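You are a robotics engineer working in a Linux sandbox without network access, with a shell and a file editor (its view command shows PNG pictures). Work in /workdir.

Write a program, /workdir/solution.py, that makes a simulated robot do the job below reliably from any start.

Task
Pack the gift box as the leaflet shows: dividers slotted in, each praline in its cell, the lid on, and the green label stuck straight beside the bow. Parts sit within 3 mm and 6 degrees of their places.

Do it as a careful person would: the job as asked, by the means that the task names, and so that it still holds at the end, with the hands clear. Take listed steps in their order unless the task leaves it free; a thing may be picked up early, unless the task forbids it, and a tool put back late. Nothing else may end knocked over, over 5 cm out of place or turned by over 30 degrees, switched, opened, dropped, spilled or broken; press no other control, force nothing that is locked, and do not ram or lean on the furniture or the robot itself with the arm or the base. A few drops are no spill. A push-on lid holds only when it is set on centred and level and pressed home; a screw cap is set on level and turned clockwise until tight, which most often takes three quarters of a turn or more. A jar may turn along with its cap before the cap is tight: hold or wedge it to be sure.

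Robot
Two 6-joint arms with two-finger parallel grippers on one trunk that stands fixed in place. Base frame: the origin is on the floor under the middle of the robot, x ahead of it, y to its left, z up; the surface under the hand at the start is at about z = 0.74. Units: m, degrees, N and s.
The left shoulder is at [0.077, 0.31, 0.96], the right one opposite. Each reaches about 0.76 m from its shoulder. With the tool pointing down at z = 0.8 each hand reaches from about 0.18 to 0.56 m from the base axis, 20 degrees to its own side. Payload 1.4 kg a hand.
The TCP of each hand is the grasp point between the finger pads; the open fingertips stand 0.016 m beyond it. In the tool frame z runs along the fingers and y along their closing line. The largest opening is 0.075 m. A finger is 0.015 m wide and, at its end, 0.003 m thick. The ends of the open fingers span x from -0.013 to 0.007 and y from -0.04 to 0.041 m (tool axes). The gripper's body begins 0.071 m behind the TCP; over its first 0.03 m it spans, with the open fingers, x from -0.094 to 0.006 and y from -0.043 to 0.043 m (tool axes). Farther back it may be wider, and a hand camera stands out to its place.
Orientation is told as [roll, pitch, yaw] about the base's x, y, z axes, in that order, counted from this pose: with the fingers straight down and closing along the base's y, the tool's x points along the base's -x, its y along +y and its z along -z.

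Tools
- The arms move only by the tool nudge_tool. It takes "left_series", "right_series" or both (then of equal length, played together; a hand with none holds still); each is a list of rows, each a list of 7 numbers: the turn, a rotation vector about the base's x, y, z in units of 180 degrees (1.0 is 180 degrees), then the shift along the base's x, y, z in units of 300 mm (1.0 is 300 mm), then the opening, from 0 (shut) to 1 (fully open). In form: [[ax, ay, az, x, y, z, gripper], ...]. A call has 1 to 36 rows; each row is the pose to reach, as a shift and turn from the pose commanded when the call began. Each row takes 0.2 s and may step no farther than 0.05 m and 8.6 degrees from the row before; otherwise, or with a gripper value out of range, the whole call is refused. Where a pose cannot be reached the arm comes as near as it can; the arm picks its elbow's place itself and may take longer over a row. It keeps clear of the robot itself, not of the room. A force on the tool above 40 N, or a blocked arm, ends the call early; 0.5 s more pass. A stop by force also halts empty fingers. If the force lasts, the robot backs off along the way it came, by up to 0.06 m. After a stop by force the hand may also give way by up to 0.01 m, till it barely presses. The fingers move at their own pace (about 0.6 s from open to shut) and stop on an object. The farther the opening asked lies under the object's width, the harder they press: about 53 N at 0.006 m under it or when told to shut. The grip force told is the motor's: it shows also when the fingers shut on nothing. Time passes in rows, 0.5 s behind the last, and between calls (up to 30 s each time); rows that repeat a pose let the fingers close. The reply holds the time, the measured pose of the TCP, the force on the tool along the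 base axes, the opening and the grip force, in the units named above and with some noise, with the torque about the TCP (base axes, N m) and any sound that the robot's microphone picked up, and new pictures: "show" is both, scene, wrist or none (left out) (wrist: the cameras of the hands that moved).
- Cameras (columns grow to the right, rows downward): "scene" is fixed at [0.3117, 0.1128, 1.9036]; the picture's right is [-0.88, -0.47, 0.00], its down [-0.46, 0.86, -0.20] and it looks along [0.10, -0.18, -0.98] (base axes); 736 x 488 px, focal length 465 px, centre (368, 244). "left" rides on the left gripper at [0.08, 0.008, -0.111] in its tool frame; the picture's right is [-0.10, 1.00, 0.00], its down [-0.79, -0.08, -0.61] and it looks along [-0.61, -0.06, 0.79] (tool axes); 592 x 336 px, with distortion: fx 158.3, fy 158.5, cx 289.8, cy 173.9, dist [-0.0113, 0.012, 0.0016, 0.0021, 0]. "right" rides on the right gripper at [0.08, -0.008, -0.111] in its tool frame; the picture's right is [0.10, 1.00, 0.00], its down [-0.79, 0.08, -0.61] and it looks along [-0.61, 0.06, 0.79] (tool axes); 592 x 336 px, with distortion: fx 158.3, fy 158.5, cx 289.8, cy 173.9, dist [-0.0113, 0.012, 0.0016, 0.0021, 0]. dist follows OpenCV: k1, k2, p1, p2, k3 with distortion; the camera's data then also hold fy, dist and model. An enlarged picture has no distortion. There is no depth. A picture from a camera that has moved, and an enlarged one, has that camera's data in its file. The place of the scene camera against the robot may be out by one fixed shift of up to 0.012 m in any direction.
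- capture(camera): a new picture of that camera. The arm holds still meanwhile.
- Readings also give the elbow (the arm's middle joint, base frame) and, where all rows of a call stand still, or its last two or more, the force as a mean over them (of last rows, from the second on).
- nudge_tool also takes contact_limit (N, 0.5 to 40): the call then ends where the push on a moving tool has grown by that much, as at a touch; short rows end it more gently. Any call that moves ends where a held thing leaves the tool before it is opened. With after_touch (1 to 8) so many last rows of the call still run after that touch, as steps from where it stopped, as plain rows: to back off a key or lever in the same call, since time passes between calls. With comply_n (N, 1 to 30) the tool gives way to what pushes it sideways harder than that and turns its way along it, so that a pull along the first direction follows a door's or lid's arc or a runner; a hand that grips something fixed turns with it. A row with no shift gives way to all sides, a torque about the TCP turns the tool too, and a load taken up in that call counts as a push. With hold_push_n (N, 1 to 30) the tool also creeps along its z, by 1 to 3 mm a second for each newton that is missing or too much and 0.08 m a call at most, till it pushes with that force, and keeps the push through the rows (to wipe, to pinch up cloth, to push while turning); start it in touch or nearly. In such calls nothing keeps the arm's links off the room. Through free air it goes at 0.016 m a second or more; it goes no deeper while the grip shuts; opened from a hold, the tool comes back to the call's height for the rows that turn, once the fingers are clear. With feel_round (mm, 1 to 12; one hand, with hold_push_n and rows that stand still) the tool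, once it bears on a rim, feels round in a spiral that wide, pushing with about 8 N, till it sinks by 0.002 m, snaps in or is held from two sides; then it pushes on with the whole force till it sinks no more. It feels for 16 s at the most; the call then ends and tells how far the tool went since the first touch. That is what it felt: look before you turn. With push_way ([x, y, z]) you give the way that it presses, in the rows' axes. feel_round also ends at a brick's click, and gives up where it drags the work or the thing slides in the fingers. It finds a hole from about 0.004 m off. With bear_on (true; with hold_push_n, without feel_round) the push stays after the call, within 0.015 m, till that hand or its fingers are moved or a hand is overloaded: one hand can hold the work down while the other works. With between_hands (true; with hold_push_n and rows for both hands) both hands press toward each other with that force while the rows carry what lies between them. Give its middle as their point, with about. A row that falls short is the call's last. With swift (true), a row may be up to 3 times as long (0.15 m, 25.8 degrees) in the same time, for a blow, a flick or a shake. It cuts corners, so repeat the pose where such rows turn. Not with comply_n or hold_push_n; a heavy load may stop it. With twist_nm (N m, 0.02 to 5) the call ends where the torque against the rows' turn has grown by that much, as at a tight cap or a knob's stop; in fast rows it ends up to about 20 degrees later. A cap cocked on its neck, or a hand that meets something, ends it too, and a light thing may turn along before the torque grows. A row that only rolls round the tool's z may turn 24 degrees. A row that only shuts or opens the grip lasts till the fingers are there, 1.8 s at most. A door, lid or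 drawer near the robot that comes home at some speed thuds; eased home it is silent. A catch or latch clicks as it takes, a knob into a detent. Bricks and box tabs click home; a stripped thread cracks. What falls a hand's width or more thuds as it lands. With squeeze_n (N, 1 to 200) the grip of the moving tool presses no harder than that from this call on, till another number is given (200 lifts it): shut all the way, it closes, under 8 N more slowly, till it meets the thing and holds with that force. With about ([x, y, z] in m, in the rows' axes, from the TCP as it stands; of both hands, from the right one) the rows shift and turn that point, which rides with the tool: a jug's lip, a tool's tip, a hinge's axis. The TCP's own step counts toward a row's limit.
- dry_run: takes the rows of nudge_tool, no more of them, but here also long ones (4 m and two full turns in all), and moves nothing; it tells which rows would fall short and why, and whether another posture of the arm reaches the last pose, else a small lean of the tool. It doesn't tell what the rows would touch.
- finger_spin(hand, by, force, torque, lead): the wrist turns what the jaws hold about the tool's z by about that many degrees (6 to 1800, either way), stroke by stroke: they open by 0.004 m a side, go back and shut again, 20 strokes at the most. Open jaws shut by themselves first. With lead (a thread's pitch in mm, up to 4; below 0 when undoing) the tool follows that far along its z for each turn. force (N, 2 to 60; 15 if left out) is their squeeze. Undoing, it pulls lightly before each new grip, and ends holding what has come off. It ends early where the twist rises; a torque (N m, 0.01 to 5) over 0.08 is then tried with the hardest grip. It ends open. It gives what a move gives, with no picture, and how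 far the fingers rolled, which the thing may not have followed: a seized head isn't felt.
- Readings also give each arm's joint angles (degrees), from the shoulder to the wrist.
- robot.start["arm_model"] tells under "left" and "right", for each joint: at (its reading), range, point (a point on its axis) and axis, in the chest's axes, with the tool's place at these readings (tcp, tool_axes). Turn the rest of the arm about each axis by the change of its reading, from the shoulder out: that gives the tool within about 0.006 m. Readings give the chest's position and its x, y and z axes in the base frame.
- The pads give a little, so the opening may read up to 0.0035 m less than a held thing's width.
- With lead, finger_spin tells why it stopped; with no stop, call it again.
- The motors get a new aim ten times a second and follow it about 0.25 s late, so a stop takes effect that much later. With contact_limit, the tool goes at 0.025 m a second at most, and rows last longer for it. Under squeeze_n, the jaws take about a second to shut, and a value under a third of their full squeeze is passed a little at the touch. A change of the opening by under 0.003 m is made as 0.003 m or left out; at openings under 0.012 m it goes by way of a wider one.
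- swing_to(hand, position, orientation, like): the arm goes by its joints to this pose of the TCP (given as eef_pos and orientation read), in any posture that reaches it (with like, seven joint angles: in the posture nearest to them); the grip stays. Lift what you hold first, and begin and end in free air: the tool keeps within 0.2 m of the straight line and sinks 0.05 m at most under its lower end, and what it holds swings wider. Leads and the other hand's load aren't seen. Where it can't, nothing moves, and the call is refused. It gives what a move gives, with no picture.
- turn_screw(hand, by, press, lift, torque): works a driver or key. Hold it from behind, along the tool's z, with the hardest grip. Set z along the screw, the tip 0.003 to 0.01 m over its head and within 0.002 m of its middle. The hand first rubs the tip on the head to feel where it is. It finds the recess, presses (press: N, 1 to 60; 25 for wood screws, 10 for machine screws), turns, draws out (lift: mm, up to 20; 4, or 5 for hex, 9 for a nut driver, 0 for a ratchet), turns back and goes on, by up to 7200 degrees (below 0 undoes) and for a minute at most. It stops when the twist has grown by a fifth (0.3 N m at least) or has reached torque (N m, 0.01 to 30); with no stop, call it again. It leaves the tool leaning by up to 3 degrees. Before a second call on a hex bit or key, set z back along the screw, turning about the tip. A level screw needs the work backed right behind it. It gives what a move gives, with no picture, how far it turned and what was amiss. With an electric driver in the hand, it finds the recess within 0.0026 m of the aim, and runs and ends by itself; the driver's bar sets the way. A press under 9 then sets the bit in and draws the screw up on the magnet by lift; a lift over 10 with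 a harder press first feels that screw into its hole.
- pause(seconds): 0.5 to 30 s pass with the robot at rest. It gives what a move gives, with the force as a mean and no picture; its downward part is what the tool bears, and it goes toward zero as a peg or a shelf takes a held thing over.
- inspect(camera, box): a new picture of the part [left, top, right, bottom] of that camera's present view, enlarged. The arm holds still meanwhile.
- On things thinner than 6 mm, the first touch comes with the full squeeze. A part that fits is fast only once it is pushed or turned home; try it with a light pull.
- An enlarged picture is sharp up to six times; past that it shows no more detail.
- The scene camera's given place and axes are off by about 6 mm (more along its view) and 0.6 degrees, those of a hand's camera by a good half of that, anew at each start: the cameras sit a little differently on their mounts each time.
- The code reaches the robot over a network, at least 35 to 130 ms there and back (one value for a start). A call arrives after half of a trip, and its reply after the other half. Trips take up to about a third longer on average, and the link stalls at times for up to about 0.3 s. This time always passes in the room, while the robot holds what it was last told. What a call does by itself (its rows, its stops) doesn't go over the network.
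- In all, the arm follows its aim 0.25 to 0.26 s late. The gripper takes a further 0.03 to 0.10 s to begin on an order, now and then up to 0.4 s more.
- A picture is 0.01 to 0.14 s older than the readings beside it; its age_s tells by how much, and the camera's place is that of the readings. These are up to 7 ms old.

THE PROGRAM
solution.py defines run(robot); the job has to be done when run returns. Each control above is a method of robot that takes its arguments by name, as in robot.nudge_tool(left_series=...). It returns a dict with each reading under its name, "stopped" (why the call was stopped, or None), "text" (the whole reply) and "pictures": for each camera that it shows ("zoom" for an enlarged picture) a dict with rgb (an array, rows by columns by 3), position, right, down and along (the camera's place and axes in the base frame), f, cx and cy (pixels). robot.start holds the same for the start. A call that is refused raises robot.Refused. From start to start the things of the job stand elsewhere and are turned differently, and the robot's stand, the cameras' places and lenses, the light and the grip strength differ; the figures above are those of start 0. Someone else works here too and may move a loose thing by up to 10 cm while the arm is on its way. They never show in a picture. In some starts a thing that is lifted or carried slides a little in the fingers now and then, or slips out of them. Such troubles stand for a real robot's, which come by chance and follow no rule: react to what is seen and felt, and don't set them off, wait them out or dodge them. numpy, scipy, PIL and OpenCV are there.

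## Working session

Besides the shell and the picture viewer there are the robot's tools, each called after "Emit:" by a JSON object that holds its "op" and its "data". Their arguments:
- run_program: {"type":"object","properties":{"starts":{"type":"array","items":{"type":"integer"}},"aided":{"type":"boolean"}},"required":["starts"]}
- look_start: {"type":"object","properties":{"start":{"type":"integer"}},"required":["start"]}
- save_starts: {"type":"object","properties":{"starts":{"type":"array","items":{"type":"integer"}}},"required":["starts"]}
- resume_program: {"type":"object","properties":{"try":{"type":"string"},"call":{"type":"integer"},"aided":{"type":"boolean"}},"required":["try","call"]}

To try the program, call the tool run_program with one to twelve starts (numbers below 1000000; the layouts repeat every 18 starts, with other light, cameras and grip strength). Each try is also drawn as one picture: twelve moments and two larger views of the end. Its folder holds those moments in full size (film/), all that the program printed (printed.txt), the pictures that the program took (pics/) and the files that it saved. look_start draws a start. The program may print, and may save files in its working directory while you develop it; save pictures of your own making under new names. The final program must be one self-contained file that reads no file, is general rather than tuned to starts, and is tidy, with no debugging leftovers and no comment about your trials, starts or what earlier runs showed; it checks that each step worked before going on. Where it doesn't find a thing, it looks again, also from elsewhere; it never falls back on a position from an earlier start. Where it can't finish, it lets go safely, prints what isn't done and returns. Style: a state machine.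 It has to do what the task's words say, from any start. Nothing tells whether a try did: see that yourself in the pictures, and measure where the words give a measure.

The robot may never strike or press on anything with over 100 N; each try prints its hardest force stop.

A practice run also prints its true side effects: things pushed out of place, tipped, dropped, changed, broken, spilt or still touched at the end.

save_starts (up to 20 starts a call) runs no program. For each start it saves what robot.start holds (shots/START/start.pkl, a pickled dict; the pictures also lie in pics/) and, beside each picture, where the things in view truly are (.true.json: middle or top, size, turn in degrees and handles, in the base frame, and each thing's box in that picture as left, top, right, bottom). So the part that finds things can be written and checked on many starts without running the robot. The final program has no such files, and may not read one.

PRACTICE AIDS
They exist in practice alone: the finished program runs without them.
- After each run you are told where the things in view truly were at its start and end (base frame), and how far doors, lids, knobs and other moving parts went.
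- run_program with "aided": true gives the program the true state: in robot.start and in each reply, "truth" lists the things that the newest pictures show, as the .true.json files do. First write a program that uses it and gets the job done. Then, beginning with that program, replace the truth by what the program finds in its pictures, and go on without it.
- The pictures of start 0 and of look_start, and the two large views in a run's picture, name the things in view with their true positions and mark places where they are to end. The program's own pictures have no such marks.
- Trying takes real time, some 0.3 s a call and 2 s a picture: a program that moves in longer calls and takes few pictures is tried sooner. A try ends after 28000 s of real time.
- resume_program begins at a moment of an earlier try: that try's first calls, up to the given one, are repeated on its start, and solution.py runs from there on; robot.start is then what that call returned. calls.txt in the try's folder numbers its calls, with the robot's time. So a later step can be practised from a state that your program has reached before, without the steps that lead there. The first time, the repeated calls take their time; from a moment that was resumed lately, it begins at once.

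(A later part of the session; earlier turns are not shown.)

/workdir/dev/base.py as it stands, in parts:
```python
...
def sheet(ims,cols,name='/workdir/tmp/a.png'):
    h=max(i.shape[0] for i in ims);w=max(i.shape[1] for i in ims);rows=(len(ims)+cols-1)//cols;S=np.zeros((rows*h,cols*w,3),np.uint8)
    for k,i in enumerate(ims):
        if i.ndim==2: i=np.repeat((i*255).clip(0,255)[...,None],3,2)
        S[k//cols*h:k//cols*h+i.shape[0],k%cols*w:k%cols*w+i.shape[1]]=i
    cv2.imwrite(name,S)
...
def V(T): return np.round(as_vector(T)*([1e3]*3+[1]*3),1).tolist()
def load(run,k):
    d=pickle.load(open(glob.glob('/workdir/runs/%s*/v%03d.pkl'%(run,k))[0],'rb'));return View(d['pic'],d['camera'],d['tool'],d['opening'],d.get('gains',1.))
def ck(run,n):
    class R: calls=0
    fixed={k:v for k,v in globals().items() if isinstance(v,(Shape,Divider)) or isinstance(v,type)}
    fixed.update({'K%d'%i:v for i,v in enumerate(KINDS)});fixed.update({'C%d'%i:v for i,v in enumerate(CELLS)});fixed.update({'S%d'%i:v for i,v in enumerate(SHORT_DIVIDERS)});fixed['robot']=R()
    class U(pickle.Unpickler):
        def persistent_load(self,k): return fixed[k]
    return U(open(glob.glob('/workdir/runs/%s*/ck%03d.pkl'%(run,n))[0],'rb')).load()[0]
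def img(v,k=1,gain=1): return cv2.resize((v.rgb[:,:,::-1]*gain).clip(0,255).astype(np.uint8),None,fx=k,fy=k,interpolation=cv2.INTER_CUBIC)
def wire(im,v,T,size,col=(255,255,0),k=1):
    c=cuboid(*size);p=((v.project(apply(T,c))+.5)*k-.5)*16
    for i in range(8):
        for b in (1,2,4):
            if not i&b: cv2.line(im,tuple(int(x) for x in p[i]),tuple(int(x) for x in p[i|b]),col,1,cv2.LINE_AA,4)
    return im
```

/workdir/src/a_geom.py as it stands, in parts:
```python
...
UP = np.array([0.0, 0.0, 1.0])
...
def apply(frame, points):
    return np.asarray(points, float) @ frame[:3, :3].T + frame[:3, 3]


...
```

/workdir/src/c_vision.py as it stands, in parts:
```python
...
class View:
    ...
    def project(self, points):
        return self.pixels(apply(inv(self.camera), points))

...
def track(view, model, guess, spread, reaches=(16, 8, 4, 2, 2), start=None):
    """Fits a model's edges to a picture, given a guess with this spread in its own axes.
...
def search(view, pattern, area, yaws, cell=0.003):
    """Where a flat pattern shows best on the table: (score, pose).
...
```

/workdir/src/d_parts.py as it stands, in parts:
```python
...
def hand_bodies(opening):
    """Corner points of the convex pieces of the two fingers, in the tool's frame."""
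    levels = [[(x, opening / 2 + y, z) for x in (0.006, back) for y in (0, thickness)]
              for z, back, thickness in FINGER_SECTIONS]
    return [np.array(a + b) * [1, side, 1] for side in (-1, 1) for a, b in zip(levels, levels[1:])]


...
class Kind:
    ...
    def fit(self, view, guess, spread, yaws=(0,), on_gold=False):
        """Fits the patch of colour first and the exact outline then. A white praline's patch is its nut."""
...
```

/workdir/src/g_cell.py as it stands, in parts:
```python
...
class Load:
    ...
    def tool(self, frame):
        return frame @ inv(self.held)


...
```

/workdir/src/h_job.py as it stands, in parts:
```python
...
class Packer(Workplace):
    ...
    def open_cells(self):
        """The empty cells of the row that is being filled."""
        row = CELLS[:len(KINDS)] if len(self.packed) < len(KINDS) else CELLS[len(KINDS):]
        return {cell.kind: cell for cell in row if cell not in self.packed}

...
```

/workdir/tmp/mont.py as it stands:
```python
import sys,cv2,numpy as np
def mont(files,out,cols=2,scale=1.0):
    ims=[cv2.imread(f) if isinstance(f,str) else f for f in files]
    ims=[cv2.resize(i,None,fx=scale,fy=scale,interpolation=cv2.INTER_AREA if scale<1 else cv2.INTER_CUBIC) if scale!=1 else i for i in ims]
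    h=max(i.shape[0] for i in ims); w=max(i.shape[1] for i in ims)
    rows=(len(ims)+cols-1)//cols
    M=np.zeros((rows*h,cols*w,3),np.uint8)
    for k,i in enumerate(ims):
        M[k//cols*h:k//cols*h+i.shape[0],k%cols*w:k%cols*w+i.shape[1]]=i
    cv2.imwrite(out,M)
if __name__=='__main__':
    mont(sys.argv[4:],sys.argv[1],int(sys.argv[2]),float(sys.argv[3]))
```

View /workdir/tmp/a.png

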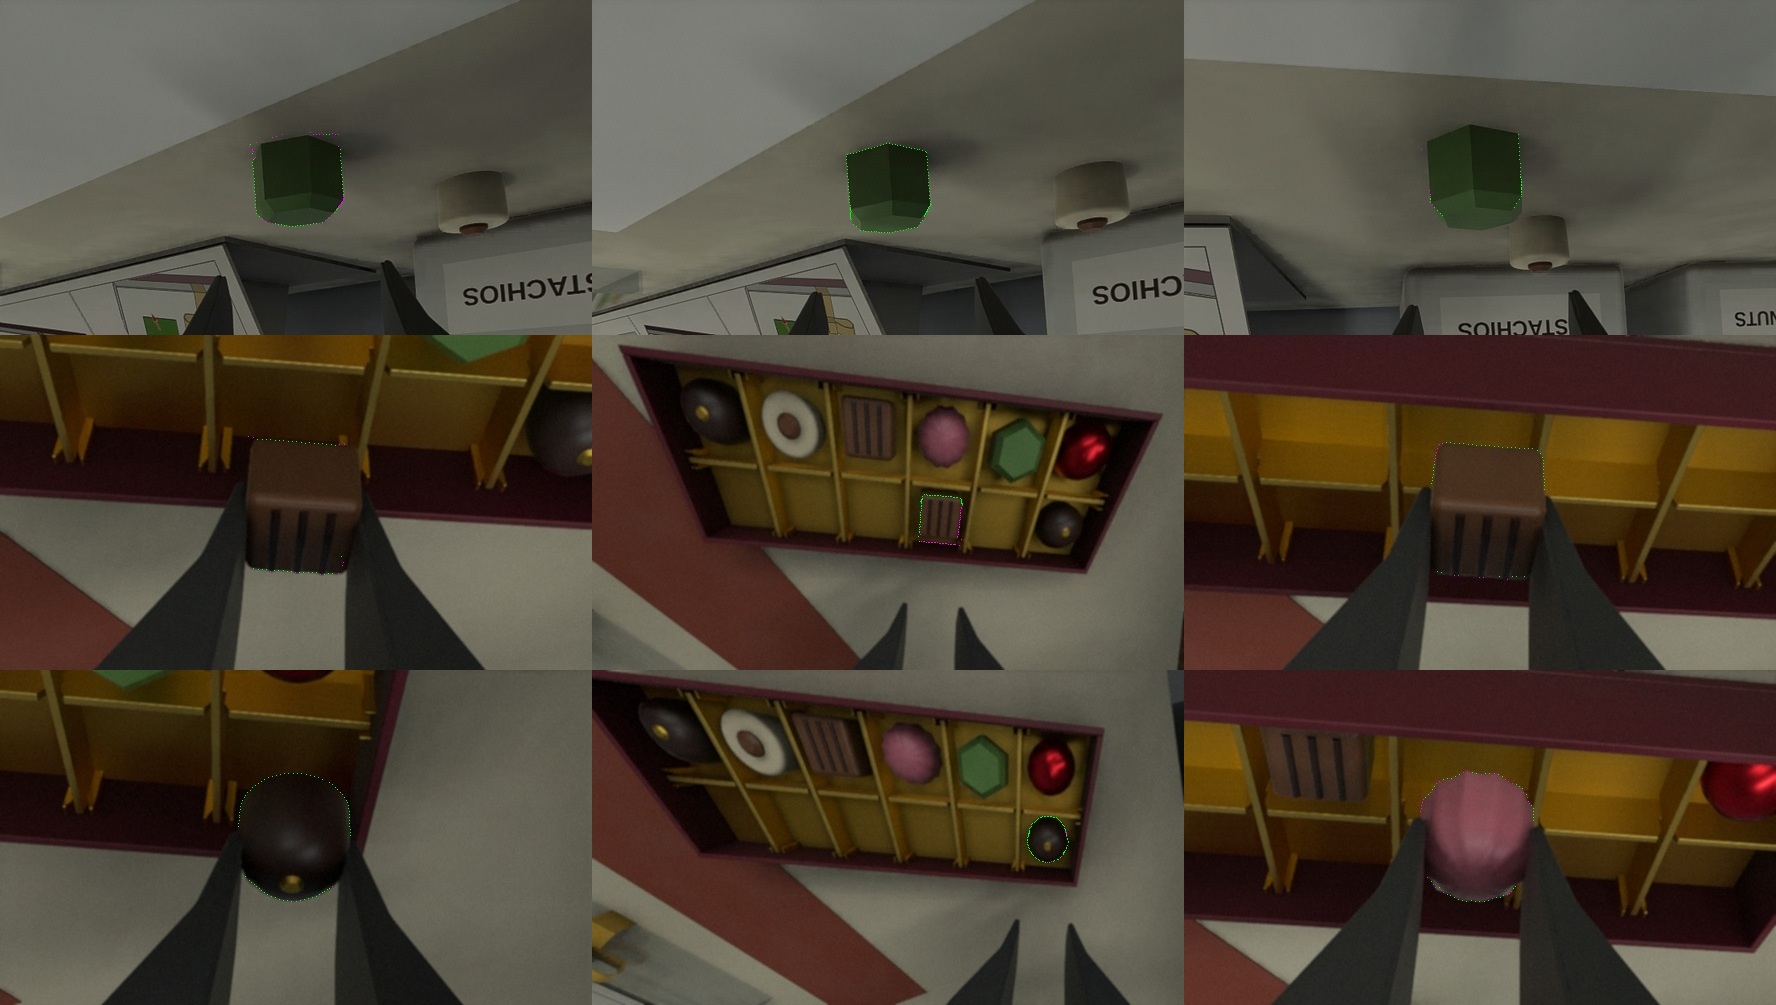

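```bash
cd /workdir; R=runs/029_start13; ls $R/t19* $R/t20* | tr '\n' ' '; python3 tmp/mont.py tmp/a.png 2 1.5 $(ls $R/t191* | tail -1) $(ls $R/t194* | tail -1) $(ls $R/t208* | tail -1) $(ls $R/t297* | tail -1)
```

```text
runs/029_start13/t191_053.jpg runs/029_start13/t191_054.jpg runs/029_start13/t194_055.jpg runs/029_start13/t205_056.jpg runs/029_start13/t205_057.jpg runs/029_start13/t208_058.jpg 
```

View /workdir/tmp/a.png

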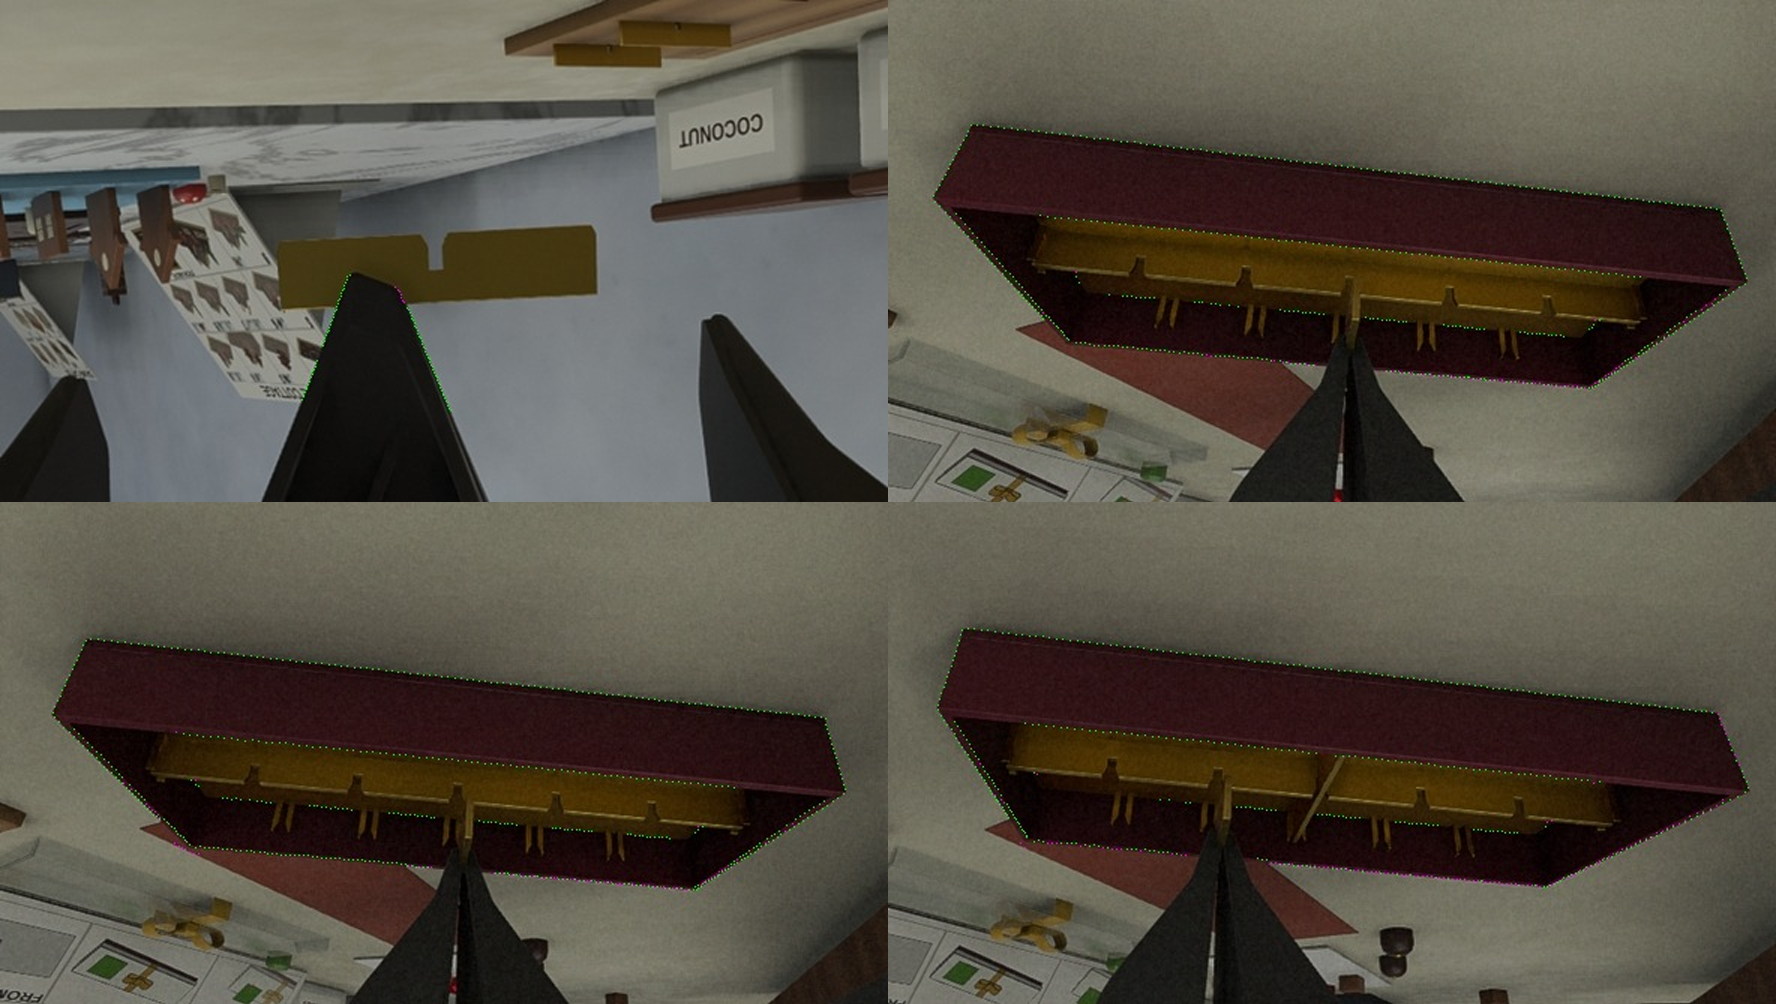

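```bash
cd /workdir; cat > tmp/q.py <<'E'
exec(open('/workdir/dev/base.py').read())
import re
ims=[]
for run,pairs in (('029_start13',((191,194),(205,208),(294,297),(332,335))),('029_start22',None)):
    if pairs is None:
        L=open('/workdir/runs/029_start22/log.txt').read()
        c=[int(x) for x in re.findall(r'\[(\d+)\] STATE insert_divider',L)][1:3]; pairs=[(a,min(int(x) for x in re.findall(r'\[(\d+)\] measure box',L) if int(x)>a)) for a in c]
    for a,b in pairs:
        j=ck(run,a); v=load(run,b); T=v.tool@j.load.held
        k=4; im=img(v,k,1.6); wire(im,v,T,j.load.thing.size,k=k)
        for body in hand_bodies(v.opening):
            p=((v.project(apply(v.tool,body))+.5)*k-.5).astype(np.int32); cv2.polylines(im,[cv2.convexHull(p)],True,(0,0,255),1)
        x,y=(v.project(T[:3,3]+UP*.008)*k).astype(int); ims.append(im[max(y-220,0):y+260,x-200:x+200])
        f=track(v,j.load.thing.edges,T,(.0005,.003,.0005,2,.3,2),(8,4,2)); print(run,a,f.share,V(inv(T)@f.pose),V(inv(v.tool)@T),V(j.load.goal))
sheet(ims,3)
E
python3 tmp/q.py
```

```text
029_start13 191 0.15 [-0.0, -0.2, -0.0, -0.2, -0.0, -0.2] [-9.4, 0.0, 29.3, 0.0, -155.8, 0.0] [0.0, 0.0, 4.0, 0.0, 0.0, -90.0]
029_start13 205 0.1794871794871795 [-0.0, 0.1, -0.0, 0.0, 0.0, -0.0] [-8.5, 0.0, 29.5, 0.0, -153.1, 0.0] [0.0, 0.0, 4.0, 0.0, 0.0, -90.0]
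029_start13 294 0.13513513513513514 [-0.0, 0.1, -0.0, -0.0, -0.0, -0.0] [-8.8, 0.0, 28.6, -0.0, -153.4, 0.0] [-39.0, 0.0, 4.0, 0.0, 0.0, -90.0]
029_start13 332 0.03125 [0.0, -0.1, 0.0, 0.0, 0.0, 0.0] [-12.1, 0.0, 26.5, -0.0, -159.1, 0.0] [39.0, 0.0, 4.0, 0.0, 0.0, -90.0]
029_start22 93 0.11458333333333333 [0.0, -1.7, -0.0, -0.2, -0.0, 0.5] [11.8, 0.0, 21.3, -0.0, 180.0, 0.0] [0.0, 0.0, 4.0, 0.0, 0.0, -90.0]
029_start22 113 0.030303030303030304 [-0.0, 0.1, 0.0, -0.0, -0.0, 0.0] [11.6, -0.0, 24.7, -0.0, 179.8, -0.0] [-39.0, 0.0, 4.0, 0.0, 0.0, -90.0]
```

View /workdir/tmp/a.png

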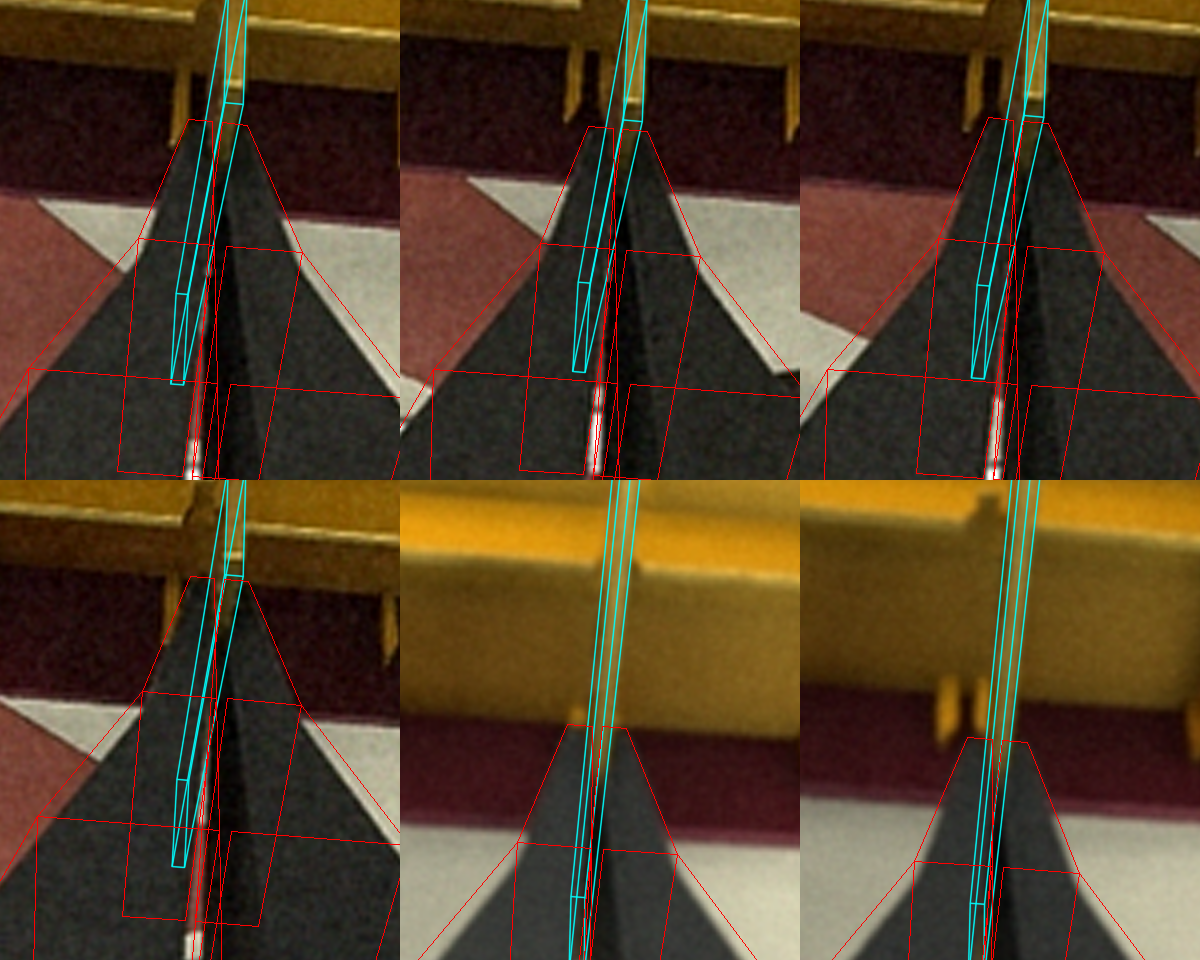

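```bash
cd /workdir
awk -F'[][]' '($2>=135 && $2<=141)' runs/029_start13/log.txt | cut -c1-150; python3 - <<'E'
import re,glob,collections,numpy as np
for f in sorted(glob.glob('/workdir/runs/02[29]*/log.txt')):
    L=open(f).read().splitlines(); d=collections.defaultdict(list); bz=[]; last=None
    for l in L:
        m=re.search(r'praline (\w+) \w+ \d+ ([\d.]+) \[(.*)\]',l)
        if m: last=(m.group(1),[float(x) for x in m.group(3).split(',')])
        if 'take right packing' in l: d[last[0]].append(last[1][2])
        m=re.search(r'measure box [\d.]+ \[(.*)\]',l)
        if m and d: bz.append(float(m.group(1).split(',')[2]))
    print(f[14:26],dict(d),np.round(np.mean(bz),1) if bz else None,np.round(np.std(bz),1) if bz else None)
E
```

```text
[135] measure rack 0.78 [528.3, -350.9, 738.2, -0.2, 1.4, -3.2]
[136]   settle [ 8.9   0.34 -4.89] [-0.29 -1.83 -0.29]
[137]   settle [10.53  0.64  1.05] [ 0.34 -2.55  0.49]
[138]   settle [10.43  1.34  1.25] [ 0.26 -2.35  0.4 ]
[139]   settle [10.25  0.83  1.35] [ 0.27 -2.25  0.3 ]
[141] pinch 0.0
[141] SETBACK the fingers missed the divider
[141] STATE recover 360.2 348
022_start21/ {'square': [738.6], 'dark': [739.3], 'red': [739.1]} 740.8 0.5
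022_start23/ {'square': [737.7], 'dark': [737.2]} 742.3 0.5
022_start44/ {'square': [736.9], 'dark': [737.6]} 741.2 0.2
029_start13/ {'dark': [738.7, 738.7], 'square': [738.2, 738.5], 'red': [738.0, 738.1], 'pink': [739.7, 739.2], 'green': [741.9, 741.2], 'white': [739.2, 740.0]} 740.8 0.6
029_start22/ {'square': [738.2, 738.1], 'dark': [738.3, 738.4], 'red': [737.5, 739.3], 'pink': [739.8, 740.0], 'white': [740.8], 'green': [741.3]} 740.6 0.4
```

```bash
cd /workdir; cat > tmp/q.py <<'E'
exec(open('/workdir/dev/base.py').read())
import re
# colours of the green in shade; in-hand fits by variant
for k in (497,507,509):
    v=load('029_start22',k)
    for p in ((275,165),(305,165),(330,165),(300,210),(360,140),(230,140)): print(k,p,v.rgb[p[1],p[0]].round(),round(v.u[p[1],p[0]],2),round(v.v[p[1],p[0]],2),round(v.light[p[1],p[0]],2))
for run in ('029_start13','029_start22'):
    L=open('/workdir/runs/%s/log.txt'%run).read()
    for a in [int(x) for x in re.findall(r'\[(\d+)\] STATE place_praline',L)]:
        b=min(int(x) for x in re.findall(r'\[(\d+)\] in hand',L) if int(x)>a)
        j=ck(run,a); v=load(run,b); ld=j.load; kind=ld.thing.kind
        frame=v.tool@ld.held@inv(ld.goal)@j.open_cells()[kind].pose
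        sp=(0.001, 0.004, 0.0007, 3, 0.3, 3 if kind.flats else 0.1)
        o=[kind.fit(v,frame,sp,on_gold=g) for g in (True,False)]
        print(run[-2:],b,kind.name[:5],*['%.2f %s'%(f.share,V(inv(frame)@f.pose)[:4]) for f in o])
E
python3 tmp/q.py
```

```text
497 (275, 165) [26. 35. 17.] -0.27 -0.61 0.25
497 (305, 165) [23. 31. 15.] -0.28 -0.63 0.23
497 (330, 165) [19. 27. 12.] -0.28 -0.67 0.2
497 (300, 210) [46. 60. 39.] -0.25 -0.41 0.43
497 (360, 140) [55. 56. 48.] -0.0 -0.12 0.48
497 (230, 140) [92. 90. 76.] 0.02 -0.17 0.75
507 (275, 165) [31. 41. 20.] -0.26 -0.61 0.27
507 (305, 165) [22. 30. 15.] -0.26 -0.64 0.2
507 (330, 165) [21. 28. 14.] -0.23 -0.61 0.2
507 (300, 210) [33. 47. 25.] -0.3 -0.52 0.32
507 (360, 140) [63. 63. 54.] 0.0 -0.13 0.5
507 (230, 140) [100.  97.  83.] 0.02 -0.16 0.76
509 (275, 165) [35. 48. 22.] -0.29 -0.67 0.35
509 (305, 165) [26. 36. 17.] -0.28 -0.63 0.27
509 (330, 165) [25. 35. 16.] -0.29 -0.65 0.26
509 (300, 210) [54. 67. 44.] -0.21 -0.41 0.52
509 (360, 140) [71. 71. 61.] 0.01 -0.14 0.63
509 (230, 140) [74. 73. 62.] 0.01 -0.16 0.65
13 421 dark  0.88 [0.6, -0.6, -0.2, -1.8] 0.86 [0.6, -0.5, -0.2, -1.5]
13 457 squar 0.54 [0.8, -0.0, 0.1, 0.6] 0.13 [0.2, -0.8, 0.2, -0.5]
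13 484 red d 0.70 [-0.3, -1.7, -0.1, 1.5] 0.68 [-0.3, -1.7, -0.1, 1.3]
13 515 pink  0.58 [-0.9, -0.9, -0.2, -0.7] 0.62 [-0.9, -0.7, -0.3, -1.0]
13 550 green 0.70 [0.6, -2.0, -0.8, -2.4] 0.71 [0.6, -2.1, -0.7, -2.9]
13 578 white 0.86 [0.1, -0.4, 0.3, 0.9] 0.86 [0.1, -0.4, 0.3, 0.9]
13 605 dark  0.91 [0.2, -0.7, -0.4, -0.5] 0.88 [0.2, -0.7, -0.4, -0.1]
13 638 squar 0.35 [-0.2, -0.7, 0.3, -1.1] 0.47 [0.1, -0.8, 0.2, -1.3]
13 671 pink  0.60 [0.1, -0.2, -0.2, 0.1] 0.59 [0.1, -0.2, -0.1, -0.1]
13 702 red d 0.19 [-0.5, -0.5, 0.1, 1.1] 0.82 [-1.9, -1.3, -0.4, -1.0]
13 731 white 0.88 [0.6, 0.6, -0.1, 1.6] 0.88 [0.6, 0.6, -0.1, 1.6]
13 759 green 0.49 [0.3, -0.4, -0.2, -1.7] 0.55 [0.5, -0.0, -0.3, 0.1]
22 235 squar 0.67 [1.4, -1.2, -0.0, -0.6] 0.17 [0.1, -1.1, 0.1, -0.3]
22 262 dark  0.67 [-0.3, -0.2, 0.1, -0.2] 0.35 [-0.3, -0.3, -0.1, -0.1]
22 289 red d 0.80 [0.8, -0.8, -0.1, -0.5] 0.79 [0.8, -0.8, -0.1, -0.4]
22 316 pink  0.62 [-0.3, -1.3, 0.2, -0.1] 0.60 [-0.3, -1.2, 0.1, 0.2]
22 341 white 0.79 [0.7, -0.2, -0.3, 2.9] 0.79 [0.7, -0.2, -0.3, 2.9]
22 369 green 0.83 [-0.5, -0.6, -0.0, -0.6] 0.83 [-0.5, -0.6, -0.0, -0.7]
22 398 dark  0.37 [0.1, -0.8, 0.4, 0.0] 0.75 [0.1, -0.8, 0.4, -0.0]
22 428 squar 0.08 [0.1, -0.9, 0.4, -1.7] 0.52 [0.1, -1.0, 0.4, -1.9]
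22 458 red d 0.51 [0.1, -1.1, -0.4, -0.1] 0.57 [0.1, -1.4, -0.4, -1.5]
22 486 pink  0.35 [0.6, -0.3, -0.1, 0.4] 0.53 [0.9, 0.3, -0.1, 1.3]
```

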